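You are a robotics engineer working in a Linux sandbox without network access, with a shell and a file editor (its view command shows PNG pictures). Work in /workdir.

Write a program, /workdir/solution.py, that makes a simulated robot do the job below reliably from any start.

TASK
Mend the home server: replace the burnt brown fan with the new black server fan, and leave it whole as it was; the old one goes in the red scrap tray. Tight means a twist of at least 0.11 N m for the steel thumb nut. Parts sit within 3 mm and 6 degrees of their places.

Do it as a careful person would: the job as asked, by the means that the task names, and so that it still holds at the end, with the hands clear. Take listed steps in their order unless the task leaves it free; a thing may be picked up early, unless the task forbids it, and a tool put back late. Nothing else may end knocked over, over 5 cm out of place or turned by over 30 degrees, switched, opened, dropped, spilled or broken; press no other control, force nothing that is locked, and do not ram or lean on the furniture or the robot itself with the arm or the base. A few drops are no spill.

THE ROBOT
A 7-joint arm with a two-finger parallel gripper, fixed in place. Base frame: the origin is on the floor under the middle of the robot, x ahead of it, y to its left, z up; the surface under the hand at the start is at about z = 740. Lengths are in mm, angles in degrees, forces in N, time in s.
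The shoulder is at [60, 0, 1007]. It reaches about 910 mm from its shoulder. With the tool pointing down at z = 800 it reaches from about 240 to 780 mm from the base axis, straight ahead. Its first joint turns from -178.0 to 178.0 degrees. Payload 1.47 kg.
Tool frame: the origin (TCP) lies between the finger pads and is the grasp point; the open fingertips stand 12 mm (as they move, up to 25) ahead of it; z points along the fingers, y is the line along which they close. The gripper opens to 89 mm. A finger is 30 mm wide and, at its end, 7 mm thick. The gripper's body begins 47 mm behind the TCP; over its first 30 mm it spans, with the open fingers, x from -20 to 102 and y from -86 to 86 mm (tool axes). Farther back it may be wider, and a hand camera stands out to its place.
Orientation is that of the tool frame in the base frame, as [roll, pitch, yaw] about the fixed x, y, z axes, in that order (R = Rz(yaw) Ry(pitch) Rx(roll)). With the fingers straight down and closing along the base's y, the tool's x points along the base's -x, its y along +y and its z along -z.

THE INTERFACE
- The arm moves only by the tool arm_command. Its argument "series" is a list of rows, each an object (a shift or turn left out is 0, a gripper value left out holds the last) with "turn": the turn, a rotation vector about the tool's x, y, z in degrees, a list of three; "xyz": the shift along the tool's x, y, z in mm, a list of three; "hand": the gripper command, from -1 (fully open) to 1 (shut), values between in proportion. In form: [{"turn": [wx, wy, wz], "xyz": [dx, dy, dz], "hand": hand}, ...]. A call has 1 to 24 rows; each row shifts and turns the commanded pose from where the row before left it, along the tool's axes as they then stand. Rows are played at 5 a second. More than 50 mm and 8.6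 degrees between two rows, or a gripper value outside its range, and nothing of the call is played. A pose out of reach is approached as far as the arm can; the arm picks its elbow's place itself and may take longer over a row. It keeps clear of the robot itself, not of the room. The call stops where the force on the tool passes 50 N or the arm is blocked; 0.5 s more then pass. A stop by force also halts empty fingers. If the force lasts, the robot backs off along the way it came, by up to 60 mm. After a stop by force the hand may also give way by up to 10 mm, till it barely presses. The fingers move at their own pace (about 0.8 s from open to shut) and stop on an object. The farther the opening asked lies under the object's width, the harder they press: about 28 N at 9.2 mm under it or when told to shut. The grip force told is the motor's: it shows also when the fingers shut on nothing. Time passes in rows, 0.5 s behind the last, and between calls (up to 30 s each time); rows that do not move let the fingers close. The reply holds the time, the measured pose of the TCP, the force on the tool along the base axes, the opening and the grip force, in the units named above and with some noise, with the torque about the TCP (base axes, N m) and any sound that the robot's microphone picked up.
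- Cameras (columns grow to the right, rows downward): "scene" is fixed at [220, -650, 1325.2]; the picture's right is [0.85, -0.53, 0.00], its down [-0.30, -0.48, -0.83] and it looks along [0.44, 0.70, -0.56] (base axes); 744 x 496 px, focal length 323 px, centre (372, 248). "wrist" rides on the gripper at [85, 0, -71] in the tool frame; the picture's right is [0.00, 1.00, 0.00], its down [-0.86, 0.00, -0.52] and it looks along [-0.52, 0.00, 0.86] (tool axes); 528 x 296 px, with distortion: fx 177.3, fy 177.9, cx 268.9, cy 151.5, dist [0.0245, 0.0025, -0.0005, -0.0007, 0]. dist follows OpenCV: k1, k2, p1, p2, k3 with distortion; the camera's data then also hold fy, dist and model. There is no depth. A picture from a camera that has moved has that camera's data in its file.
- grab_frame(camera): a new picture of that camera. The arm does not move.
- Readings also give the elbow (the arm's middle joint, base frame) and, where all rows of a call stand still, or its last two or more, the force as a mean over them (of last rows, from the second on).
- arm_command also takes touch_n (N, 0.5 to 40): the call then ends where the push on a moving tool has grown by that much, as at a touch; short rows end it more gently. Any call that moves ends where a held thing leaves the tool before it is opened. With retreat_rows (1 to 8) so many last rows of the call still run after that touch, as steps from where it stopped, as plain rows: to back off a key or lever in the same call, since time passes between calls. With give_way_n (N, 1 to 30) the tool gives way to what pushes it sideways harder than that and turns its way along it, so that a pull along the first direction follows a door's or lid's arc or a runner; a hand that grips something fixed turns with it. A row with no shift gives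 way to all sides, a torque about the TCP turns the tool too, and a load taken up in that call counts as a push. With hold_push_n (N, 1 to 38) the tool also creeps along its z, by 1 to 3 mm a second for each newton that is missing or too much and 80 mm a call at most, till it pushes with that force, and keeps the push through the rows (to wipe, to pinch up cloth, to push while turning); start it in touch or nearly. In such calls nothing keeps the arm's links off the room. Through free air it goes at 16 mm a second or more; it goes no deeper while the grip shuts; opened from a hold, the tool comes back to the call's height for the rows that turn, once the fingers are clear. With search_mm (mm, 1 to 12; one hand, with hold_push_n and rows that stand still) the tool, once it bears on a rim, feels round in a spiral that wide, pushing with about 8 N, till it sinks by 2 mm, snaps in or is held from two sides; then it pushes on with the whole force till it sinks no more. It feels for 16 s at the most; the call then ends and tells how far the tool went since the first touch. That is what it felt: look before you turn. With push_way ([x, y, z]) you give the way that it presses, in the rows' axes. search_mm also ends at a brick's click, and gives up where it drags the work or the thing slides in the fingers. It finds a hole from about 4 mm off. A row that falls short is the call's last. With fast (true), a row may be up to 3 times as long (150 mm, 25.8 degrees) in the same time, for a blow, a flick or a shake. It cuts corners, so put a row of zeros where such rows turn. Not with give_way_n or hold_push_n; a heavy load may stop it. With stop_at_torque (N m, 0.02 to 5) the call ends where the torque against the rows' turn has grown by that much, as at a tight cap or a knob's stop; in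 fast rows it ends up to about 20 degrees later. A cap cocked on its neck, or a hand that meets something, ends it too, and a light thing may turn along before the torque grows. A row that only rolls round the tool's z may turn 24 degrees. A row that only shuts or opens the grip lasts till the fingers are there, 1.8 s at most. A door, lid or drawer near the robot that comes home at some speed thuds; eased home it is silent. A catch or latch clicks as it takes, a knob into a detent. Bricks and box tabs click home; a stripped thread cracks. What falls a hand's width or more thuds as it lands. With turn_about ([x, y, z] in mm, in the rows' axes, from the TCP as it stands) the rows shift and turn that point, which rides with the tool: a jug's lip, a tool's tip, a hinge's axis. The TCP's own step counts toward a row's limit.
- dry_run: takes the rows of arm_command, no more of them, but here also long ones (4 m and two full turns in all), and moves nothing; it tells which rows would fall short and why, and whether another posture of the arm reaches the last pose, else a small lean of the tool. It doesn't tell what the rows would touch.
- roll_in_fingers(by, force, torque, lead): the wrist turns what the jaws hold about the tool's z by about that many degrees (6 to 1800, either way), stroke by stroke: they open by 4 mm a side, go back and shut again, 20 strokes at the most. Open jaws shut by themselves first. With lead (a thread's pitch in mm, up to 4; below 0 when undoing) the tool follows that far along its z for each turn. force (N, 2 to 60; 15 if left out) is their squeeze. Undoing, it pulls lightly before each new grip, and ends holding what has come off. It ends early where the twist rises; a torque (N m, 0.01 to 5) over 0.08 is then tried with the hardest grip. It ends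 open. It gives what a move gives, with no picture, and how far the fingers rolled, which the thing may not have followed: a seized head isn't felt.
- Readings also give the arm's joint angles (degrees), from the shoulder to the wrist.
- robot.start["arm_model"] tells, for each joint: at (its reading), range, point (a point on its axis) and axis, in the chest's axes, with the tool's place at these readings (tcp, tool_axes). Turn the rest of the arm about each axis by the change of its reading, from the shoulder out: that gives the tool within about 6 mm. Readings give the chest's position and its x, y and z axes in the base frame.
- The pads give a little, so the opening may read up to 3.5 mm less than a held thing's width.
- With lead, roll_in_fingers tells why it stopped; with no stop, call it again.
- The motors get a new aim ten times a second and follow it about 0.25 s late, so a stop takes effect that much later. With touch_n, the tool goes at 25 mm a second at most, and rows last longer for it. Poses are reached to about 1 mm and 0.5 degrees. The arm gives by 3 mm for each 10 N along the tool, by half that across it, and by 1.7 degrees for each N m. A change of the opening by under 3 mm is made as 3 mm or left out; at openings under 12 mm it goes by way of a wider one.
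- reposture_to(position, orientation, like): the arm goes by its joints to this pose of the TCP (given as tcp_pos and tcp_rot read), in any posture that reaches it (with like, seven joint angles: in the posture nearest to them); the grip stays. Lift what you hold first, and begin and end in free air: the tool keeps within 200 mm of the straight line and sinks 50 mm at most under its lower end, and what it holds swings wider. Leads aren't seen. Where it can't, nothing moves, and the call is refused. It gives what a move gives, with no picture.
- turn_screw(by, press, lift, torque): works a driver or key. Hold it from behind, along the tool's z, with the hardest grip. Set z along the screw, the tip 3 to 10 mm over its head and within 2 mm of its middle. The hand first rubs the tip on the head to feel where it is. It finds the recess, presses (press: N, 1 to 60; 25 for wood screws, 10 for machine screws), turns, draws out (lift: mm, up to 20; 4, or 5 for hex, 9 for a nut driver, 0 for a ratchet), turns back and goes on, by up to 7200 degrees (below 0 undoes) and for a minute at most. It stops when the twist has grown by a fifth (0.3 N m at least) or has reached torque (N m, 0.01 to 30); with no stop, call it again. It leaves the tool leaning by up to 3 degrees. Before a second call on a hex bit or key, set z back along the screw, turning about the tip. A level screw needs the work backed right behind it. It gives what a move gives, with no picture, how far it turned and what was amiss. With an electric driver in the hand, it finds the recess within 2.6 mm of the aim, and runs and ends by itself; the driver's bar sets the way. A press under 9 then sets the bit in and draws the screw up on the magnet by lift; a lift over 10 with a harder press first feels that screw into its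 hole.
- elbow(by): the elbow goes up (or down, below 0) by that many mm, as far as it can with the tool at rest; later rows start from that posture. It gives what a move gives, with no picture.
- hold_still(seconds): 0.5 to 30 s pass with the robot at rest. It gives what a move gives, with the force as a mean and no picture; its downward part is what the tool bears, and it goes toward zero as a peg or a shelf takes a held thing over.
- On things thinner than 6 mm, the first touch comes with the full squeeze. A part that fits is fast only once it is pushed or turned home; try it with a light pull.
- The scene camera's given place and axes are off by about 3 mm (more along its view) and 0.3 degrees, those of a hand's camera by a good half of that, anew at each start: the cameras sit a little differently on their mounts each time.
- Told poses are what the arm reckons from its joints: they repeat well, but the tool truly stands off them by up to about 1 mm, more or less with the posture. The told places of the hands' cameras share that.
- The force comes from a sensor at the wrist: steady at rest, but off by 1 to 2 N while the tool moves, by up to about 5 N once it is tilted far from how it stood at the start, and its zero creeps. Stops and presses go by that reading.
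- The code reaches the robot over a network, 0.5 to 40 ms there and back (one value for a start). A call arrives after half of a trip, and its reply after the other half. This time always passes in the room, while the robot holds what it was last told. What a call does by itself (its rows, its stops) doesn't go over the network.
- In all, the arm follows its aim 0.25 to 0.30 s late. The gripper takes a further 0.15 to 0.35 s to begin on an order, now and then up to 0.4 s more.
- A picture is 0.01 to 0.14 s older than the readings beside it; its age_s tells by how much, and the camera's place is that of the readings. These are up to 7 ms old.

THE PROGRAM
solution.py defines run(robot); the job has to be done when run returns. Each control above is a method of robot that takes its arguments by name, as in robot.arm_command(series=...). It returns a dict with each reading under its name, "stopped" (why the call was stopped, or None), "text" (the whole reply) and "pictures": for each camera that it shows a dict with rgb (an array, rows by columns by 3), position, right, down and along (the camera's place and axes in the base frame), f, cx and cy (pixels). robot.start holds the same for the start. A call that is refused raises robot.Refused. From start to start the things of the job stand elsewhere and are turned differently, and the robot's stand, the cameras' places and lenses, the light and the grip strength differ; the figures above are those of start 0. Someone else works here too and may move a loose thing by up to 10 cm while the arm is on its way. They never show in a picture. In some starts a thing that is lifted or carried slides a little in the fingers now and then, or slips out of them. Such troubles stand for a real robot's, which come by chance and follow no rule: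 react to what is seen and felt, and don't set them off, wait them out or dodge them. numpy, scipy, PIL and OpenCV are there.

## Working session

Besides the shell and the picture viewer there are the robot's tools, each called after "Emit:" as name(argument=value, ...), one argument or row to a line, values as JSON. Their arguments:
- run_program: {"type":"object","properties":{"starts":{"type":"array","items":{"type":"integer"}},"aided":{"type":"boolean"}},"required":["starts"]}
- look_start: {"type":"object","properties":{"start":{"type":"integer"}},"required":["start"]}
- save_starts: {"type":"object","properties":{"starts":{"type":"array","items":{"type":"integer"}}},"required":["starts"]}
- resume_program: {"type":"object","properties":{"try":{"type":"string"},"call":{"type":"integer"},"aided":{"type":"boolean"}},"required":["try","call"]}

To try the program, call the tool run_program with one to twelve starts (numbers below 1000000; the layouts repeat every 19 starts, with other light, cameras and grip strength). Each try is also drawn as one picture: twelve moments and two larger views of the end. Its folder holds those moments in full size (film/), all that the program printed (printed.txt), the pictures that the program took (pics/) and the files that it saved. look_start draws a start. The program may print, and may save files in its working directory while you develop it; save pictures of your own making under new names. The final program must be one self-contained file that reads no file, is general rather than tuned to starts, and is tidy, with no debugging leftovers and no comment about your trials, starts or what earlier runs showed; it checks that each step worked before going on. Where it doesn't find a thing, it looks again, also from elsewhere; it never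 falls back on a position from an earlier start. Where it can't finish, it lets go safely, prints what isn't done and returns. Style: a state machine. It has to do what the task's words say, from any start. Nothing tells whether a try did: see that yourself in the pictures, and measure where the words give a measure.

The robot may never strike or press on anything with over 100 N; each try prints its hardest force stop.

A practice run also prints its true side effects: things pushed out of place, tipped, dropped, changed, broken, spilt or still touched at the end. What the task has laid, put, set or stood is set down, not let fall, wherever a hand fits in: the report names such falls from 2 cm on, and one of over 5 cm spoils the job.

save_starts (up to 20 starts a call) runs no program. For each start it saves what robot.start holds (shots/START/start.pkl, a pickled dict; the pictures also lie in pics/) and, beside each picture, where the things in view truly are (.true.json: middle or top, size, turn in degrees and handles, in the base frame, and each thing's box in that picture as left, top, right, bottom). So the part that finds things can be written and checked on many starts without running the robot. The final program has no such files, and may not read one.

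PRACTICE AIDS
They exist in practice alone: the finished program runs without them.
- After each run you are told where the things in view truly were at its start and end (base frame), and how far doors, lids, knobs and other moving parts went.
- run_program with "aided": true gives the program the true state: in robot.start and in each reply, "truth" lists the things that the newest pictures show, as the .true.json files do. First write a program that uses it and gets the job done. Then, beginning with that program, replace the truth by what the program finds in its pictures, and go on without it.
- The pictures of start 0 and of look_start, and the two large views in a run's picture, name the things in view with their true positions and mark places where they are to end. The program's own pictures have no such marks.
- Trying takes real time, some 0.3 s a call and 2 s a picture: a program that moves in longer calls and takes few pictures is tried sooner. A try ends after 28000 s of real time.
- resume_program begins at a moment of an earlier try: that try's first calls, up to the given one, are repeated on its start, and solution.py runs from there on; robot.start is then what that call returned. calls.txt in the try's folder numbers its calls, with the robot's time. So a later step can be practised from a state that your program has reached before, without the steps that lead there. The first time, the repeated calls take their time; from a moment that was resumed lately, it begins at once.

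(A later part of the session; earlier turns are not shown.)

Emit:
run_program(
  starts=[75,74,80,90,94,100,101,103,97,87],
  aided=true,
)

```text
start 75: the program ran to its end; ended at 677 s after 409 calls; force stops 0; side effects: none; picture: runs/018_start75/film.png
truly, at the start (base frame, mm): open home server middle [468.0, 292.0, 770.0], turned -60.0 degrees; black server fan middle [425.0, 326.0, 765.0], turned -60.0 degrees; black server fan middle [588.0, 138.0, 760.0], turned -138.0 degrees; black server fan middle [477.0, 236.0, 765.0], turned -60.0 degrees; blue fan bar middle [451.0, 281.0, 793.0], turned -60.0 degrees; steel thumb nut middle [406.0, 359.0, 794.0], turned -60.0 degrees; steel thumb nut middle [496.0, 203.0, 794.0], turned -60.0 degrees; burnt brown fan middle [451.0, 281.0, 765.0], turned -60.0 degrees; red scrap tray top [222.0, 548.0, 744.0], turned -43.0 degrees
truly, at the end (base frame, mm): open home server middle [468.0, 291.0, 770.0], turned -60.0 degrees; black server fan middle [424.0, 326.0, 765.0], turned -60.0 degrees; black server fan middle [450.0, 282.0, 765.0], turned -60.0 degrees; black server fan middle [476.0, 236.0, 765.0], turned -60.0 degrees; blue fan bar middle [449.0, 282.0, 793.0], turned -61.0 degrees; steel thumb nut middle [405.0, 359.0, 794.0], turned -115.0 degrees; steel thumb nut middle [495.0, 203.0, 794.0], turned -76.0 degrees; burnt brown fan middle [221.0, 549.0, 764.0], turned -42.0 degrees; red scrap tray top [222.0, 548.0, 744.0], turned -43.0 degrees; server leaflet middle [586.0, 530.0, 883.0], turned -43.0 degrees
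[409] Done: the new fan is in, the bar is clamped, and the burnt fan is in the tray.
calls 409 t 676.7

start 74: the program ran to its end; ended at 691 s after 408 calls; force stops 0; side effects: none; picture: runs/018_start74/film.png
truly, at the start (base frame, mm): open home server middle [382.0, 367.0, 770.0], turned -46.0 degrees; black server fan middle [332.0, 390.0, 765.0], turned -46.0 degrees; black server fan middle [609.0, 331.0, 760.0], turned -60.0 degrees; black server fan middle [404.0, 315.0, 765.0], turned -46.0 degrees; blue fan bar middle [368.0, 352.0, 793.0], turned -46.0 degrees; steel thumb nut middle [305.0, 417.0, 794.0], turned -46.0 degrees; steel thumb nut middle [430.0, 288.0, 794.0], turned -46.0 degrees; burnt brown fan middle [368.0, 353.0, 765.0], turned -46.0 degrees; red scrap tray top [179.0, 521.0, 744.0], turned -32.0 degrees; red scrap tray middle [179.0, 521.0, 754.0], turned -32.0 degrees
truly, at the end (base frame, mm): open home server middle [382.0, 367.0, 770.0], turned -46.0 degrees; black server fan middle [331.0, 390.0, 765.0], turned -46.0 degrees; black server fan middle [367.0, 352.0, 765.0], turned -46.0 degrees; black server fan middle [403.0, 314.0, 765.0], turned -46.0 degrees; blue fan bar middle [367.0, 352.0, 793.0], turned -47.0 degrees; steel thumb nut middle [305.0, 417.0, 794.0], turned -118.0 degrees; steel thumb nut middle [429.0, 287.0, 794.0], turned -23.0 degrees; burnt brown fan middle [179.0, 522.0, 764.0], turned -32.0 degrees; red scrap tray top [179.0, 521.0, 744.0], turned -32.0 degrees; server leaflet middle [608.0, 513.0, 883.0], turned -28.0 degrees; red scrap tray middle [179.0, 521.0, 754.0], turned -32.0 degrees
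[408] Done: the new fan is in, the bar is clamped, and the burnt fan is in the tray.
calls 408 t 691.4

start 80: the program ran to its end; ended at 732 s after 433 calls; force stops 0; side effects: none; picture: runs/018_start80/film.png
truly, at the start (base frame, mm): open home server middle [519.0, 370.0, 770.0], turned -23.0 degrees; black server fan middle [463.0, 371.0, 765.0], turned -23.0 degrees; black server fan middle [641.0, 195.0, 760.0], turned 157.0 degrees; black server fan middle [559.0, 331.0, 765.0], turned -23.0 degrees; blue fan bar middle [511.0, 351.0, 793.0], turned -23.0 degrees; steel thumb nut middle [428.0, 386.0, 794.0], turned -23.0 degrees; steel thumb nut middle [594.0, 316.0, 794.0], turned -23.0 degrees; burnt brown fan middle [511.0, 351.0, 765.0], turned -23.0 degrees; red scrap tray top [356.0, 555.0, 744.0], turned -44.0 degrees
truly, at the end (base frame, mm): open home server middle [518.0, 369.0, 770.0], turned -23.0 degrees; black server fan middle [462.0, 371.0, 765.0], turned -23.0 degrees; black server fan middle [510.0, 350.0, 765.0], turned -23.0 degrees; black server fan middle [558.0, 330.0, 765.0], turned -23.0 degrees; blue fan bar middle [510.0, 350.0, 793.0], turned 157.0 degrees; steel thumb nut middle [427.0, 386.0, 794.0], turned -47.0 degrees; steel thumb nut middle [593.0, 315.0, 794.0], turned 15.0 degrees; burnt brown fan middle [355.0, 555.0, 764.0], turned -45.0 degrees; red scrap tray top [356.0, 555.0, 744.0], turned -44.0 degrees; server leaflet middle [641.0, 602.0, 883.0], turned -45.0 degrees; red scrap tray middle [356.0, 555.0, 754.0], turned -44.0 degrees
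[433] Done: the new fan is in, the bar is clamped, and the burnt fan is in the tray.
calls 433 t 731.6

start 90: the program ran to its end; ended at 710 s after 415 calls; force stops 0; side effects: none; picture: runs/018_start90/film.png
truly, at the start (base frame, mm): open home server middle [454.0, 355.0, 770.0], turned -55.0 degrees; black server fan middle [408.0, 386.0, 765.0], turned -55.0 degrees; black server fan middle [596.0, 161.0, 760.0], turned 87.0 degrees; black server fan middle [468.0, 301.0, 765.0], turned -55.0 degrees; blue fan bar middle [438.0, 343.0, 793.0], turned -55.0 degrees; steel thumb nut middle [386.0, 417.0, 794.0], turned -55.0 degrees; steel thumb nut middle [490.0, 270.0, 794.0], turned -55.0 degrees; burnt brown fan middle [438.0, 343.0, 765.0], turned -55.0 degrees; red scrap tray top [242.0, 576.0, 744.0], turned -41.0 degrees
truly, at the end (base frame, mm): open home server middle [454.0, 354.0, 770.0], turned -55.0 degrees; black server fan middle [407.0, 385.0, 765.0], turned -55.0 degrees; black server fan middle [437.0, 343.0, 765.0], turned -55.0 degrees; black server fan middle [467.0, 300.0, 765.0], turned -55.0 degrees; blue fan bar middle [437.0, 343.0, 793.0], turned -55.0 degrees; steel thumb nut middle [386.0, 416.0, 794.0], turned -108.0 degrees; steel thumb nut middle [489.0, 269.0, 794.0], turned -71.0 degrees; burnt brown fan middle [242.0, 577.0, 764.0], turned -41.0 degrees; red scrap tray top [242.0, 576.0, 744.0], turned -41.0 degrees; server leaflet middle [511.0, 625.0, 883.0], turned -43.0 degrees
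[415] Done: the new fan is in, the bar is clamped, and the burnt fan is in the tray.
calls 415 t 710.5

start 94: the program ran to its end; ended at 660 s after 408 calls; force stops 0; side effects: none; picture: runs/018_start94/film.png
truly, at the start (base frame, mm): open home server middle [468.0, 292.0, 770.0], turned -60.0 degrees; black server fan middle [425.0, 326.0, 765.0], turned -60.0 degrees; black server fan middle [588.0, 138.0, 760.0], turned -138.0 degrees; black server fan middle [477.0, 236.0, 765.0], turned -60.0 degrees; blue fan bar middle [451.0, 281.0, 793.0], turned -60.0 degrees; steel thumb nut middle [406.0, 359.0, 794.0], turned -60.0 degrees; steel thumb nut middle [496.0, 203.0, 794.0], turned -60.0 degrees; burnt brown fan middle [451.0, 281.0, 765.0], turned -60.0 degrees; red scrap tray top [222.0, 548.0, 744.0], turned -43.0 degrees
truly, at the end (base frame, mm): open home server middle [468.0, 292.0, 770.0], turned -60.0 degrees; black server fan middle [424.0, 326.0, 765.0], turned -60.0 degrees; black server fan middle [450.0, 282.0, 765.0], turned -60.0 degrees; black server fan middle [476.0, 236.0, 765.0], turned -60.0 degrees; blue fan bar middle [450.0, 282.0, 793.0], turned -60.0 degrees; steel thumb nut middle [405.0, 359.0, 794.0], turned -111.0 degrees; steel thumb nut middle [495.0, 203.0, 794.0], turned -55.0 degrees; burnt brown fan middle [222.0, 549.0, 764.0], turned -42.0 degrees; red scrap tray top [222.0, 548.0, 744.0], turned -43.0 degrees; server leaflet middle [586.0, 530.0, 883.0], turned -43.0 degrees
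[408] Done: the new fan is in, the bar is clamped, and the burnt fan is in the tray.
calls 408 t 659.6

start 100: the program ran to its end; ended at 693 s after 415 calls; force stops 0; side effects: none; picture: runs/018_start100/film.png
truly, at the start (base frame, mm): open home server middle [371.0, 491.0, 770.0], turned -56.0 degrees; black server fan middle [325.0, 523.0, 765.0], turned -56.0 degrees; black server fan middle [692.0, 397.0, 760.0], turned 25.0 degrees; black server fan middle [383.0, 437.0, 765.0], turned -56.0 degrees; blue fan bar middle [354.0, 480.0, 793.0], turned -56.0 degrees; steel thumb nut middle [304.0, 555.0, 794.0], turned -56.0 degrees; steel thumb nut middle [404.0, 405.0, 794.0], turned -56.0 degrees; burnt brown fan middle [354.0, 480.0, 765.0], turned -56.0 degrees; red scrap tray top [145.0, 670.0, 744.0], turned -36.0 degrees; red scrap tray middle [145.0, 670.0, 754.0], turned -36.0 degrees
truly, at the end (base frame, mm): open home server middle [371.0, 491.0, 770.0], turned -56.0 degrees; black server fan middle [325.0, 523.0, 765.0], turned -56.0 degrees; black server fan middle [354.0, 480.0, 765.0], turned -56.0 degrees; black server fan middle [383.0, 436.0, 765.0], turned -56.0 degrees; blue fan bar middle [353.0, 480.0, 793.0], turned -57.0 degrees; steel thumb nut middle [304.0, 555.0, 794.0], turned -141.0 degrees; steel thumb nut middle [404.0, 405.0, 794.0], turned -59.0 degrees; burnt brown fan middle [144.0, 671.0, 764.0], turned -35.0 degrees; red scrap tray top [145.0, 670.0, 744.0], turned -36.0 degrees; server leaflet middle [520.0, 690.0, 883.0], turned -37.0 degrees; red scrap tray middle [145.0, 670.0, 754.0], turned -36.0 degrees
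[415] Done: the new fan is in, the bar is clamped, and the burnt fan is in the tray.
calls 415 t 693.2

start 101: the program ran to its end; ended at 667 s after 407 calls; force stops 0; side effects: none; picture: runs/018_start101/film.png
truly, at the start (base frame, mm): open home server middle [378.0, 603.0, 770.0], turned -44.0 degrees; black server fan middle [326.0, 624.0, 765.0], turned -44.0 degrees; black server fan middle [544.0, 491.0, 760.0], turned 13.0 degrees; black server fan middle [401.0, 552.0, 765.0], turned -44.0 degrees; blue fan bar middle [363.0, 588.0, 793.0], turned -44.0 degrees; steel thumb nut middle [299.0, 651.0, 794.0], turned -44.0 degrees; steel thumb nut middle [428.0, 525.0, 794.0], turned -44.0 degrees; burnt brown fan middle [363.0, 588.0, 765.0], turned -44.0 degrees; red scrap tray top [192.0, 744.0, 744.0], turned -35.0 degrees
truly, at the end (base frame, mm): open home server middle [377.0, 602.0, 770.0], turned -44.0 degrees; black server fan middle [325.0, 623.0, 765.0], turned -44.0 degrees; black server fan middle [363.0, 587.0, 765.0], turned -44.0 degrees; black server fan middle [400.0, 551.0, 765.0], turned -44.0 degrees; blue fan bar middle [362.0, 588.0, 793.0], turned -45.0 degrees; steel thumb nut middle [298.0, 650.0, 794.0], turned -100.0 degrees; steel thumb nut middle [427.0, 525.0, 794.0], turned -36.0 degrees; burnt brown fan middle [194.0, 734.0, 764.0], turned -126.0 degrees; red scrap tray top [192.0, 744.0, 744.0], turned -35.0 degrees; server leaflet middle [526.0, 776.0, 883.0], turned -33.0 degrees; red scrap tray middle [192.0, 744.0, 754.0], turned -35.0 degrees
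[231] fit_fan: the new fan did not go in
[407] Done: the new fan is in, the bar is clamped, and the burnt fan is in the tray.
calls 407 t 666.9

start 103: the program ran to its end; ended at 2362 s after 1431 calls; force stops 0; side effects: fw nut0 on the floor; picture: runs/018_start103/film.png
truly, at the start (base frame, mm): open home server middle [587.0, 266.0, 770.0], turned -54.0 degrees; black server fan middle [539.0, 296.0, 765.0], turned -54.0 degrees; black server fan middle [821.0, 119.0, 760.0], turned -96.0 degrees; black server fan middle [601.0, 212.0, 765.0], turned -54.0 degrees; blue fan bar middle [570.0, 254.0, 793.0], turned -54.0 degrees; steel thumb nut middle [517.0, 327.0, 794.0], turned -54.0 degrees; steel thumb nut middle [623.0, 182.0, 794.0], turned -54.0 degrees; burnt brown fan middle [570.0, 254.0, 765.0], turned -54.0 degrees; red scrap tray top [436.0, 493.0, 744.0], turned -52.0 degrees
truly, at the end (base frame, mm): open home server middle [586.0, 266.0, 770.0], turned -53.0 degrees; black server fan middle [539.0, 296.0, 765.0], turned -53.0 degrees; black server fan middle [570.0, 255.0, 765.0], turned -53.0 degrees; black server fan middle [601.0, 212.0, 765.0], turned -53.0 degrees; blue fan bar middle [570.0, 254.0, 793.0], turned -54.0 degrees; steel thumb nut middle [516.0, 326.0, 794.0], turned -50.0 degrees; burnt brown fan middle [436.0, 494.0, 764.0], turned -51.0 degrees; red scrap tray top [436.0, 493.0, 744.0], turned -52.0 degrees; red scrap tray middle [436.0, 493.0, 754.0], turned -52.0 degrees; server leaflet middle [745.0, 428.0, 883.0], turned -51.0 degrees
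[291] fetch: the left nut slipped
[362] search_map: the left nut is not to be seen within reach
[431] search_map: the left nut is not to be seen within reach
[501] search_map: the left nut is not to be seen within reach
[572] search_map: the left nut is not to be seen within reach
[604] shift: the fingers did not close on the left nut
[769] search_map: the right nut is not to be seen within reach
[793] shift: the fingers did not close on the right nut
[858] search_map: the right nut is not to be seen within reach
[923] search_map: the right nut is not to be seen within reach
[985] search_map: the right nut is not to be seen within reach
[1048] search_map: the right nut is not to be seen within reach
[1109] search_map: the right nut is not to be seen within reach
[1172] search_map: the right nut is not to be seen within reach
[1238] search_map: the right nut is not to be seen within reach
[1304] search_map: the right nut is not to be seen within reach
[1368] search_map: the right nut is not to be seen within reach
[1431] search_map: the right nut is not to be seen within reach
[1431] Not done: the right nut is not in the server
calls 1431 t 2362.1

start 97: the program ran to its end; ended at 683 s after 410 calls; force stops 0; side effects: none; picture: runs/018_start97/film.png
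truly, at the start (base frame, mm): open home server middle [544.0, 277.0, 770.0], turned -43.0 degrees; black server fan middle [492.0, 298.0, 765.0], turned -43.0 degrees; black server fan middle [726.0, 199.0, 760.0], turned 180.0 degrees; black server fan middle [568.0, 227.0, 765.0], turned -43.0 degrees; blue fan bar middle [530.0, 262.0, 793.0], turned -43.0 degrees; steel thumb nut middle [465.0, 324.0, 794.0], turned -43.0 degrees; steel thumb nut middle [596.0, 201.0, 794.0], turned -43.0 degrees; burnt brown fan middle [530.0, 262.0, 765.0], turned -43.0 degrees; red scrap tray top [316.0, 533.0, 744.0], turned -47.0 degrees; red scrap tray middle [316.0, 533.0, 754.0], turned -47.0 degrees
truly, at the end (base frame, mm): open home server middle [543.0, 276.0, 770.0], turned -43.0 degrees; black server fan middle [491.0, 297.0, 765.0], turned -43.0 degrees; black server fan middle [529.0, 262.0, 765.0], turned -43.0 degrees; black server fan middle [567.0, 226.0, 765.0], turned -43.0 degrees; blue fan bar middle [529.0, 261.0, 793.0], turned -44.0 degrees; steel thumb nut middle [464.0, 323.0, 794.0], turned -73.0 degrees; steel thumb nut middle [594.0, 200.0, 794.0], turned -11.0 degrees; burnt brown fan middle [315.0, 534.0, 764.0], turned -46.0 degrees; red scrap tray top [316.0, 533.0, 744.0], turned -47.0 degrees; server leaflet middle [596.0, 523.0, 883.0], turned -46.0 degrees
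[410] Done: the new fan is in, the bar is clamped, and the burnt fan is in the tray.
calls 410 t 683.4

start 87: the program ran to its end; ended at 724 s after 426 calls; force stops 0; side effects: none; picture: runs/018_start87/film.png
truly, at the start (base frame, mm): open home server middle [388.0, 459.0, 770.0], turned -50.0 degrees; black server fan middle [339.0, 486.0, 765.0], turned -50.0 degrees; black server fan middle [696.0, 314.0, 760.0], turned -70.0 degrees; black server fan middle [405.0, 406.0, 765.0], turned -50.0 degrees; blue fan bar middle [372.0, 446.0, 793.0], turned -50.0 degrees; steel thumb nut middle [314.0, 515.0, 794.0], turned -50.0 degrees; steel thumb nut middle [429.0, 377.0, 794.0], turned -50.0 degrees; burnt brown fan middle [372.0, 446.0, 765.0], turned -50.0 degrees; red scrap tray top [174.0, 603.0, 744.0], turned -32.0 degrees; red scrap tray middle [174.0, 603.0, 754.0], turned -32.0 degrees
truly, at the end (base frame, mm): open home server middle [388.0, 459.0, 770.0], turned -50.0 degrees; black server fan middle [339.0, 486.0, 765.0], turned -50.0 degrees; black server fan middle [372.0, 446.0, 765.0], turned -50.0 degrees; black server fan middle [405.0, 406.0, 765.0], turned -50.0 degrees; blue fan bar middle [372.0, 446.0, 793.0], turned -51.0 degrees; steel thumb nut middle [315.0, 515.0, 794.0], turned -102.0 degrees; steel thumb nut middle [429.0, 377.0, 794.0], turned -29.0 degrees; burnt brown fan middle [175.0, 603.0, 764.0], turned -33.0 degrees; red scrap tray top [174.0, 603.0, 744.0], turned -32.0 degrees; server leaflet middle [556.0, 639.0, 883.0], turned -31.0 degrees; red scrap tray middle [174.0, 603.0, 754.0], turned -32.0 degrees
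[223] shift: the fingers did not close on the new fan
[426] Done: the new fan is in, the bar is clamped, and the burnt fan is in the tray.
calls 426 t 724.0
```

```bash
cd /workdir; ls; ls dev dev/src; wc -l dev/src/*; ls -d */ | head; ls tries 2>/dev/null | tail -30
```

```text
__pycache__
dev
pics
runs
shots
solution.py
start0
summ.py
dev:
ana.py
base.py
build.sh
cal.pkl
cam.py
ed.py
exp_nut.py
geom.py
j.py
names.py
nutview.py
rec.py
sheet.py
shim.py
slips.py
src
src_v1
src_v2
src_v3
t_arrow.py
t_cal.py
t_col.py
t_common.py
t_cov.py
t_find.py
t_fits.py
t_fits2.py
t_fits3.py
t_hm.py
t_map.py
t_nutfit.py
t_nuts.py
t_plan.py
t_r2.py
t_srv.py
t_tab.py
table77.pkl

dev/src:
a_head.py
b_view.py
c_find.py
d_table.py
d_tumble.py
e_arm.py
f_job.py
  104 dev/src/a_head.py
  130 dev/src/b_view.py
  166 dev/src/c_find.py
  140 dev/src/d_table.py
  200 dev/src/d_tumble.py
  248 dev/src/e_arm.py
 1001 dev/src/f_job.py
 1989 total
__pycache__/
dev/
pics/
runs/
shots/
start0/
```

```bash
cd /workdir; cat dev/src/f_job.py | head -520
```

```text
# ---------------------------------------------------------------- the job

@dataclass(eq=False)
class Kind:
    """A kind of part. Gripped `width` wide, it has the TCP `hold` over its underside; it is seen by a face
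    `mark` over its underside, and that is `seat` over the table when it is fitted."""
    size: tuple
    height: float
    width: float
    opening: float
    hold: float
    mark: float
    seat: float
    skin: Skin


NUT = Kind((NUT_WIDTH, NUT_WIDTH), NUT_HEIGHT, NUT_WIDTH, 36, 27.0, NUT_HEIGHT, BAR_SEAT + BAR_PLATE,
           Skin.of_turned_steel(NUT_PROFILE))
BAR = Kind(BAR_SIZE, HANDLE_TOP, HANDLE_SIZE[1], 30, 30.0, BAR_PLATE, BAR_SEAT,
           Skin.of_blocks(((*BAR_SIZE, BAR_PLATE), (BAR_PLATE - HANDLE_TOP) / 2),
                          ((*HANDLE_SIZE, HANDLE_TOP - BAR_PLATE), BAR_PLATE / 2)))
FAN = Kind(FAN_SIZE, FAN_HEIGHT, FAN_SIZE[1], 44, 45.0, FAN_HEIGHT, FAN_SEAT,
           Skin.of_blocks(((*FAN_SIZE, FAN_HEIGHT), 0)))

TRAVEL = 120.0
SURVEY = 150.0
LOOK = 200.0
OVERVIEW = 345.0
LEANS = (0, -22, 22, 45, 56, 64)
TILTS = (-40, 40)
STROKE = 200.0
STROKE_LEAD = PITCH * STROKE / 360
LOOSE_NUT_RISE = 5.0
SEATED_TORQUE = 0.12
TIGHT_TORQUE = 0.2
PATIENCE = 12


@dataclass(eq=False)
class Part:
    """`place` is one of: server, hand, table, tray, lost. The fields from `hold` on tell how it sits in the hand."""
    name: str
    kind: Kind
    place: str
    slot: float = 0.0
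    tight: bool = True
    frame: Frame = None
    body: Body = None
    misses: list = field(default_factory=list)
    hold: float = 0.0
    offset: float = 0.0
    skew: float = 0.0
    flipped: bool = False
    tries_left: int = 0


@dataclass
class Grip:
    """A way to take a part as it lies, and the slant of the hand in which to lay it down again."""
    cost: float
    pose: Pose
    width: float
    opening: float
    skew: float
    goal: Pose


def place_pads(middle, width, slack, points, faces, beyond, relief):
    """The places of the TCP, turned like `middle`, that set the pads on two faces of a part, and their costs.

    `points` are those of the part between the pads, and `beyond` those that the fingers have to miss."""
    aside, depth, margin = np.reshape(np.meshgrid(range(-20, 21, 2), (19, 11), (1, 3)), (3, -1))
    axes, tip = middle.axes, finger_tip(width)
    lowest = axes @ (-np.sign(middle.lean) * FINGER_WIDTH / 2, 0, tip)
    tcps = middle.position - lowest + np.outer(aside, at(towards(middle.facing), 0)) - np.outer(depth, UP)
    hand = np.vstack([hand_outline(width + slack), hand_outline(width)]) @ axes.T
    tcps[:, 2] += np.maximum(margin - relief.clearance(tcps[:, None] + hand), 0)

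    def on_pad(some):
        x, _, z = np.moveaxis((some - tcps[:, None]) @ axes, -1, 0)
        return np.minimum(tip - z, FINGER_WIDTH / 2 - np.abs(x))

    x, _, z = np.moveaxis((points - tcps[:, None]) @ axes, -1, 0)
    cover = np.minimum(*(on_pad(face).max(axis=1) for face in faces))
    costs = 0.2 * np.abs(aside) - 5 * margin - 4 * np.minimum(cover, 10) - on_pad(points).mean(axis=1) / 2
    sound = (cover > 2.5) & np.all(z > -18 - np.abs(x) / 4, axis=1) & np.all(on_pad(beyond) < -3, axis=1)
    return tcps[sound], costs[sound]


class Job:
    """The state machine: each state is a method that returns the next one."""

    def __init__(self, robot):
        self.robot = robot
        self.arm = Arm(robot)
        self.mount = np.zeros(6)
        self.table_z = 740.0
        self.server = self.table = self.tray = None
        self.stations, self.surveys = {}, {}
        self.air = 0.0
        self.nuts = [Part(name, NUT, 'server', side * STUD_SPAN / 2)
                     for name, side in (('left nut', -1), ('right nut', 1))]
        self.bar = Part('bar', BAR, 'server')
        self.old_fan = Part('burnt fan', FAN, 'server')
        self.new_fan = Part('new fan', FAN, 'lost')
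        self.parts = [*self.nuts, self.bar, self.old_fan, self.new_fan]
        self.part = None
        self.visits = Counter()

    def run(self):
        state = self.find_server
        while state:
            self.visits[state, self.part] += 1
            if state != self.choose and self.visits[state, self.part] > PATIENCE:
                break
            try:
                state = state()
            except Dropped:
                print('%s: the %s slipped' % (state.__name__, self.part.name))
                self.part.place, self.part.frame = 'lost', Frame(self.arm.position, self.arm.pose.facing)
                state = self.recover
            except (Failed, self.robot.Refused) as trouble:
                print('%s: %s' % (state.__name__, trouble))
                state = self.recover
            except Hopeless as trouble:
                print(trouble)
                break
        if state:
            self.give_up()

    # ------------------------------------------------------------ looking

    def z(self, height):
        return self.table_z + height

    def snap(self):
        view = View(self.robot.grab_frame(camera='wrist')['pictures']['wrist'], self.mount)
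        view.hide_fingers(self.arm.position, self.arm.axes, self.arm.opening)
        if self.arm.holding:
            length = BAR_SIZE[0] / 2 if self.part.kind is BAR else 22
            corners = [(x, y, z) for x in (-length, length) for y in np.array((-0.5, 0.5)) * (self.arm.opening + 5)
                       for z in (self.part.kind.hold + 5, self.part.kind.hold - self.part.kind.mark - 2)]
            view.hide(self.arm.position + np.array(corners) @ self.arm.axes.T)
        return view

    def look(self, pose, opening=None):
        self.travel(pose, opening)
        return self.snap()

    def rise(self):
        """Takes the hand up over everything that stands on the table."""
        here = self.arm.pose
        high = here.at_height(max(here.z, self.z(TRAVEL)))
        if here.z < high.z - 1 or here.lean > STRONG_LEAN:
            self.arm.move(high, self.arm.eased(high), step=20)

    def unwind(self):
        """Brings the arm back into its plain posture, high over the table's near edge."""
        bearing = self.arm.bearing(self.arm.aim)
        pose = Pose(self.arm.out_at(bearing, 480), self.z(OVERVIEW + 60), bearing)
        with suppress(Failed):
            self.arm.move(replace(pose, facing=self.arm.pose.facing))
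        for lean in (0, 30, 50):
            with suppress(self.robot.Refused):
                self.arm.unwind(replace(pose, lean=lean))
                break

    def ways_to(self, pose):
        """The straight way to a pose, and detours ever nearer to the robot."""
        high = pose.at_height(max(pose.z, self.z(TRAVEL)))
        arrival = [self.arm.eased(high), high, pose]
        yield arrival
        for radius in range(640, 390, -60):
            yield [self.arm.drawn_in(each, radius) for each in (self.arm.pose, arrival[0])] + arrival

    def hazard(self, poses):
        """Whether a way leaves the arm's reach, and how much of the hand comes close to something tall at worst."""
        way, hand = self.arm.way_through(poses, 35), hand_outline(self.arm.opening)
        brushes = max(self.table.brushes(position + hand @ axes.T) for position, axes in way) if self.table else 0
        return not all(self.arm.in_reach(position, axes, 0) for position, axes in way), brushes

    def travel(self, pose, opening=None):
        here, way = self.arm.pose, [pose]
        if distance(here.point, pose.point) > 12 or abs(wrap(here.facing - pose.facing)) > 12:
            self.rise()
            if self.arm.contorted():
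                self.unwind()
            way = min(self.ways_to(pose), key=self.hazard)
        self.arm.move(*way, step=25 if self.arm.holding else 35, opening=opening)

    def overview(self, bearing, radius=560.0, outward=False):
        point = self.arm.out_at(bearing, min(radius, 620.0) + 80 * outward)
        return Pose(point, self.z(OVERVIEW), bearing, 40 if outward else 20)

    def station(self, u, height=TRAVEL, turn=180):
        return Pose(self.server.point(u), self.z(height), self.server.yaw + turn)

    def high_station(self):
        return self.overview(self.arm.bearing(self.server.origin), self.arm.radius(self.server.origin) - 30)

    def locate(self, u, turn=180):
        """Hovers over a place on the bar's line and finds the server anew; returns the view from there."""
        for _ in range(5):
            view = self.look(self.station(u, turn=turn))
            found = self.stations[round(u), turn].find(view, self.server)
            if found is None:
                found = self.stations['high'].find(self.look(self.high_station()), self.server)
                if found is None:
                    raise Failed('the server is not where it was')
                self.server = found
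                continue
            settled = distance(found.point(u), self.server.point(u)) < 2 and abs(found.yaw - self.server.yaw) < 1
            self.server = found
            if settled:
                return view
        raise Failed('the server could not be located')

    def map_table(self, spread=22):
        middle = self.high_station()
        side = 1 if self.arm.bearing(self.arm.position) > middle.facing else -1
        poses = [self.overview(middle.facing + side * swing * spread, self.arm.radius(middle.point), outward)
                 for swing, outward in ((1, False), (1, True), (0, False), (-1, True), (-1, False))]
        views = [self.look(pose, None if self.arm.holding else FULL_OPENING) for pose in poses]
        self.table = Table(views, self.server, self.table_z, self.arm.shoulder)

    def relief(self):
        """What is known to stand on the table, but for the part in question."""
        blocks = [(self.server.moved(u, v), size, height) for u, v, *size, height in CASE_BLOCKS]
        blocks += [(self.server.moved(u), FAN_SIZE, FAN_SEAT + FAN_HEIGHT) for u in FAN_SLOTS if u != self.old_fan.slot]
        if self.tray:
            length, width = TRAY_SIZE
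            blocks += [(self.tray, TRAY_SIZE, TRAY_FLOOR)]
            blocks += [(self.tray.moved(side * length / 2), (6, width), TRAY_RIM) for side in (-1, 1)]
            blocks += [(self.tray.moved(0, side * width / 2), (length, 6), TRAY_RIM) for side in (-1, 1)]
        for part in self.parts:
            if part is self.part or part.place in ('hand', 'lost'):
                continue
            frame, level = (self.server.moved(part.slot), part.kind.seat) if part.place == 'server' else (part.frame, 0)
            blocks += [(frame, part.kind.size, level + part.kind.mark)]
            if part.kind is BAR:
                blocks += [(frame, HANDLE_SIZE, level + HANDLE_TOP)]
        return Relief(self.table, blocks)

    def lookout(self, point, height, facing=None):
        """The pose nearest to one over the point that is in reach and clear of tall things."""
        bearing = self.arm.bearing(point)
        if facing is None:
            facing = bearing + (90 if self.arm.twist(self.arm.position, self.arm.pose.facing) > 0 else -90)
        for inward in sorted(range(405, -300, -15), key=abs):
            pose = Pose(point - inward * towards(bearing), self.z(height), facing)
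            if self.arm.reaches(pose) and not self.table.brushes(pose.hand(FULL_OPENING)):
                return pose
        raise Failed('there is no pose to look from')

    def survey(self, frame, height):
        """Views of a place from four sides."""
        sides = [frame.moved(0, v, turn) for turn, v in ((180, -60), (180, 60), (0, 60), (0, -60))]
        order = -1 if abs(wrap(self.arm.pose.facing - frame.yaw)) < 90 else 1
        views = [self.look(self.lookout(side.point(30), height, side.yaw), FULL_OPENING) for side in sides[::order]]
        return views[::order]

    def survey_server(self):
        """Plans of the server from four sides, without the places of the nuts."""
        middle = self.server.moved(0, CASE_OFFSET)
        views = self.survey(middle, SURVEY)
        for view, nut in product(views, self.nuts):
            view.hide(at(self.server.point(nut.slot), self.z(NUT.seat + NUT_HEIGHT / 2)) + 1.25 * NUT.skin.points)
        return [Plan(view, middle, self.z(20), (260, 230), 1.0) for view in views]

    def paint(self, rgb):
        """How well each colour suits the part in question."""
        if self.part is self.bar:
            return blueness(rgb)
        if self.part is self.old_fan:
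            return brownness(rgb)
        if self.part is self.new_fan:
            return self.table.darkness(rgb) * (1 - brownness(rgb))
        return greyness(rgb) * (1 - self.table.darkness(rgb))

    def spot(self, view, guess, within):
        """The frame of the part, if it stands upright on the table near the guess."""
        part = self.part
        z = self.z(part.kind.mark)
        if part.kind is FAN:
            frame = find_fan(view, guess, z, within)
        elif part.kind is BAR:
            frame = find_bar(view, guess, z, within)
        else:
            point = find_nut(view, guess.origin, z, within)
            frame = None if point is None else Frame(point)
        if frame is None:
            return None
        outline = frame.corners(np.multiply(part.kind.size, 0.8))
        if self.relief().height(np.vstack([outline, frame.origin])).any() or not self.table.read(self.table.top, frame.origin):
            return None
        plan = Plan(view, frame, z, 40, 1.0)
        middle = box(plan.u, plan.v, *part.kind.size) < -2
        beside = plan.seen & (box(plan.u, plan.v, *part.kind.size) > 8)
        suits = self.paint(plan.rgb)[middle].mean() > 0.4
        return frame if suits and self.table.shows_bare(plan)[beside].mean() > 0.25 else None

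    def offset_in_hand(self, part, view):
        """How far the held part seems to sit along the tool's x, or None."""
        view = View(view.picture, self.mount)
        hand = Frame(self.arm.position, self.arm.pose.facing)
        z = self.arm.position[2] - part.kind.hold + part.kind.mark
        if part.kind is NUT:
            point = find_nut(view, hand.origin, z, 10)
        elif part.kind is FAN:
            frame = find_fan(view, hand.moved(0, 0, 180 * part.flipped), z, 20, 0)
            point = frame and frame.origin
        else:
            frame, score = find_shape(view, hand.moved(STUD_SPAN / 2), z, 12, 0, bar_hole_shape, 10, blueness, 0.1, (0.4,))
            point = frame.point(-STUD_SPAN / 2) if score > 0.5 else None
        return None if point is None else float(hand.local(point)[0])

    # ------------------------------------------------------------ getting to know the scene

    def find_server(self):
        """Finds the blue bar between its nuts, and makes sure of it from a second viewpoint."""
        around, z = self.arm.shoulder[:2], self.z(BAR_SEAT + 8)
        sightings = [entry for picture in self.robot.start['pictures'].values()
                     for entry in find_clamped_bars(View(picture), around, z, 780, 2)]
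        sightings = [frame for frame, _ in sorted(sightings, key=lambda entry: -entry[1])]
        first = self.arm.bearing(self.arm.position)
        bearings = [self.arm.bearing(frame.origin) for frame in sightings[:2]]
        bearings += [first + swing for swing in (-35, 0, -70, 35, -100)]
        self.arm.move(self.arm.pose.at_height(max(self.arm.pose.z, self.z(OVERVIEW))), opening=FULL_OPENING)
        for bearing in bearings:
            pose = self.overview(bearing)
            found = find_clamped_bars(self.look(pose), pose.point, z, 350, 1)
            if not found or found[0][1] < 0.7:
                continue
            frame = found[0][0]
            second = self.look(self.overview(self.arm.bearing(frame.origin) + 12))
            again = find_clamped_bars(second, frame.origin, z, 30, 1)
            if again and again[0][1] > 0.75 and distance(again[0][0].origin, frame.origin) < 15:
                tangent = self.arm.bearing(frame.origin) - 90
                self.server = Frame(again[0][0].origin, tangent + wrap(again[0][0].yaw - tangent, 180))
                return self.calibrate
        raise Hopeless('The server is not to be seen.')

    def calibrate(self):
        """Views both nuts from all round and touches one; that fixes the camera's mount, the studs and the height."""
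        left, right = (nut.slot for nut in self.nuts)
        sightings = []

        def sight(pose, within):
            view = self.look(pose)
            points = [find_nut(view, self.server.point(u), self.z(NUT_TOP), within) for u in (left, right)]
            sightings.extend((view.picture, side, view.project(at(point, self.z(NUT_TOP))))
                             for side, point in zip((-1, 1), points) if point is not None)
            return view, points

        _, points = sight(self.station(0, TRAVEL + 40, 90), 22)
        if any(point is None for point in points) or abs(distance(*points) - STUD_SPAN) > 12:
            raise Failed('the two nuts are not to be seen')
        self.server = Frame(np.mean(points, axis=0), self.server.yaw + wrap(heading(points[1] - points[0]) - self.server.yaw))
        for u in (right, left):
            sight(self.station(u, turn=0), 12)
        views = {(round(u), turn): sight(self.station(u, turn=turn), 12)[0]
                 for u, turn in ((0, 0), (0, 180), (right, 180), (left, 180))}
        if len(sightings) < 8:
            raise Failed('the nuts were seen too seldom')
        self.mount, self.server, _ = calibrate(sightings, self.server, self.z(NUT_TOP))
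        self.table_z = self.touch_top(left, NUT_TOP) - NUT_TOP
        self.mount, self.server, misfit = calibrate(sightings, self.server, self.z(NUT_TOP))
        if misfit > 0.5:
            raise Failed('the views of the nuts disagree')
        for key, view in views.items():
            view.remount(self.mount)
            self.stations[key] = Likeness(view, self.server, self.z(30))
        self.map_table()
        self.stations['high'] = Likeness(self.table.views[2], self.server, self.z(30))
        self.tray = self.seek_tray()
        self.part = self.new_fan
        return self.search_map

    def touch_top(self, u, height):
        """The level of something on the bar's line, expected at that height, felt with the shut fingers."""
        facing = self.arm.pose.facing
        pose = Pose(self.server.point(u), self.z(height + FINGER_TIP + 14), facing)
        self.travel(pose.at_height(self.z(TRAVEL)), 0)
        self.arm.move(pose)
        if not self.arm.feel(pose.z - 24, 3):
            raise Failed('nothing was felt under the fingers')
        top = self.arm.position[2] - FINGER_TIP + 0.5
        self.arm.move(pose.at_height(self.z(TRAVEL)))
        return top

    # ------------------------------------------------------------ what comes next

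    def choose(self):
        if self.part and self.part.place == 'hand':
            return self.use_for(self.part)
        if self.part and self.part.place == 'lost':
            return self.search_nearby if self.part.frame else self.search_table
        if NUT not in self.surveys or self.old_fan.place == 'tray' and FAN not in self.surveys:
            return self.memorise
        if self.old_fan.place == 'server':
            self.part = next(part for part in (*self.nuts, self.bar, self.old_fan) if part.place == 'server')
            return {NUT: self.undo_nut, BAR: self.lift_bar, FAN: self.pull_fan}[self.part.kind]
        for self.part in (self.old_fan, self.new_fan, self.bar, *self.nuts):
            if self.part.place in ('table', 'lost'):
                return self.fetch if self.part.place == 'table' else self.choose
            if not self.part.tight:
                return self.tighten_nut
        return self.inspect

    def use_for(self, part):
        if part is self.old_fan:
            return self.scrap_fan
        if part.tries_left == 0:
            return self.park
        part.tries_left -= 1
        return {NUT: self.fit_nut, BAR: self.fit_bar, FAN: self.fit_fan}[part.kind]

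    def memorise(self):
        """Notes how the server looks, whole for the nuts and open for the fan, to tell later what fell into it."""
        self.travel(self.station(0), FULL_OPENING)
        self.locate(0)
        self.surveys[FAN if self.old_fan.place == 'tray' else NUT] = self.survey_server()
        return self.choose

    def recover(self):
        """Gets the hand clear after a setback."""
        if not self.arm.holding and self.arm.opening > 3 and self.arm.reading['finger_force'] > 5:
            self.arm.set_fingers(self.arm.opening + 12)
        with suppress(Failed):
            self.rise()
        return self.choose if self.table else self.find_server

    # ------------------------------------------------------------ taking and leaving parts

    def lower_round(self, pose, opening, above=22):
        """Lowers the open fingers round a part, ready to stop at a touch."""
        self.travel(pose.at_height(pose.z + above), opening)
        if self.arm.feel(pose.z, 6, step=4) and self.arm.position[2] > pose.z + 2.5:
            raise Failed('the fingers met something beside the %s' % self.part.name)

    def now_holds(self, hold, tries_left=0, skew=0.0):
        part = self.part
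        self.arm.holding, part.place = True, 'hand'
        part.hold, part.offset, part.skew, part.tries_left = hold, 0.0, skew, tries_left

    def take(self, tries_left=0):
        """Grips the part between the fingers and notes how it sits."""
        part = self.part
        if not self.arm.grip(part.kind.width):
            raise Failed('the fingers did not close on the %s' % part.name)
        self.now_holds(part.kind.hold, tries_left)
        part.offset = self.offset_in_hand(part, self.snap()) or 0.0

    def pull_out(self, place):
        """Lifts the gripped part off its place; one that sticks is left there."""
        if self.arm.feel(self.arm.pose.z + 20, 10, step=3):
            self.let_go(place)
            raise Failed('the %s sticks' % self.part.name)

    def set_down(self, pose, above=30):
        """Lowers the held part till it stands, at about the pose's height."""
        self.travel(pose.at_height(pose.z + above))
        if not self.arm.feel(pose.z - 30, 3, step=2):
            raise Failed('the %s found nothing to stand on' % self.part.name)

    def let_go(self, place, slack=16):
        part, pose = self.part, self.arm.pose
        if pose.tilt:
            self.arm.move(pose.at_height(pose.z + 6))
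        self.arm.set_fingers(self.arm.opening + slack)
        part.place, part.frame = place, Frame(pose.point, pose.facing).moved(part.offset, 0, 180 * part.flipped)
        if pose.tilt:
            self.arm.move(Pose(pose.point - 25 * pose.axes[:2, 2], pose.z + 25, pose.facing))
        self.rise()

    def parking(self, near, width, skew, roomy=False):
        """The pose over bare table nearest to a given one, with room for the part and the hand; or None.

        A roomy place lets the part tip over, and the hand slant across the arm, where the wrist is at ease."""
        table, relief = self.table, self.relief()
        room = table.room(table.bare & (relief.height(table.xy) == 0))
        points = table.xy[::3, ::3].reshape(-1, 2)
        points = points[table.read(room, points) > 25]
        radius = np.linalg.norm(points - self.arm.shoulder[:2], axis=1)
        bearing = np.degrees(np.arctan2(*(points - self.arm.shoulder[:2]).T[::-1]))
        length = np.linspace(-0.5, 0.5, 9)[:, None] * self.part.kind.size[0]
        turns, costs = range(-180, 180, 15), []
        for turn in turns:
            ends = points[:, None] + length * towards(near.facing + turn + skew)
            clearance = np.minimum(table.read(room, ends).min(axis=1), table.read(room, points) - 10)
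            twist = np.abs(wrap(near.facing + turn - bearing))
            cost = (np.linalg.norm(points - near.point, axis=1) + abs(turn) + 8 * np.maximum(twist - 110, 0)
                    + 12 * np.maximum(42 + 20 * roomy - clearance, 0)
                    + 5 * np.maximum(140 - table.read(table.headroom, points), 0))
            if roomy:
                cost += 3 * np.maximum(np.abs(radius - 530) - 50, 0)
                cost += 5 * np.maximum(np.abs(twist - (0 if near.tilt else 85)) - 20, 0)
            costs.append(np.where((clearance > 15) & (radius > 380) & (radius < 700), cost, np.inf))
        hand = hand_outline(width + 20)
        low = self.z(2 - (hand @ near.axes[2]).min())
        for choice in np.argsort(costs, axis=None)[:3000]:
            turn, index = divmod(choice, len(points))
            pose = replace(near, point=points[index], z=low, facing=near.facing + turns[turn])
            if np.isinf(costs[turn][index]):
                break
            if (relief.clearance(pose.position + hand @ pose.axes.T) > 0 and self.works_at(pose)
                    and self.arm.reaches(pose.at_height(self.z(SURVEY)))):
                return pose
        return None

    def clear_parking(self):
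        """Hovers over a parking place and makes sure that it is still bare; returns its pose."""
        part, near = self.part, replace(self.arm.pose, lean=0, tilt=0)
        for _ in range(4):
            pose = self.parking(near, self.arm.opening, part.skew)
            if pose is None:
                raise Hopeless('There is no room on the table for the %s.' % part.name)
            view = self.look(pose.at_height(max(self.z(TRAVEL), self.arm.pose.z)))
            half = (max(part.kind.size[0] / 2 + 10, 28), 30)
            plan = Plan(view, Frame(pose.point, pose.facing + part.skew), self.table_z, half, 2.0)
```

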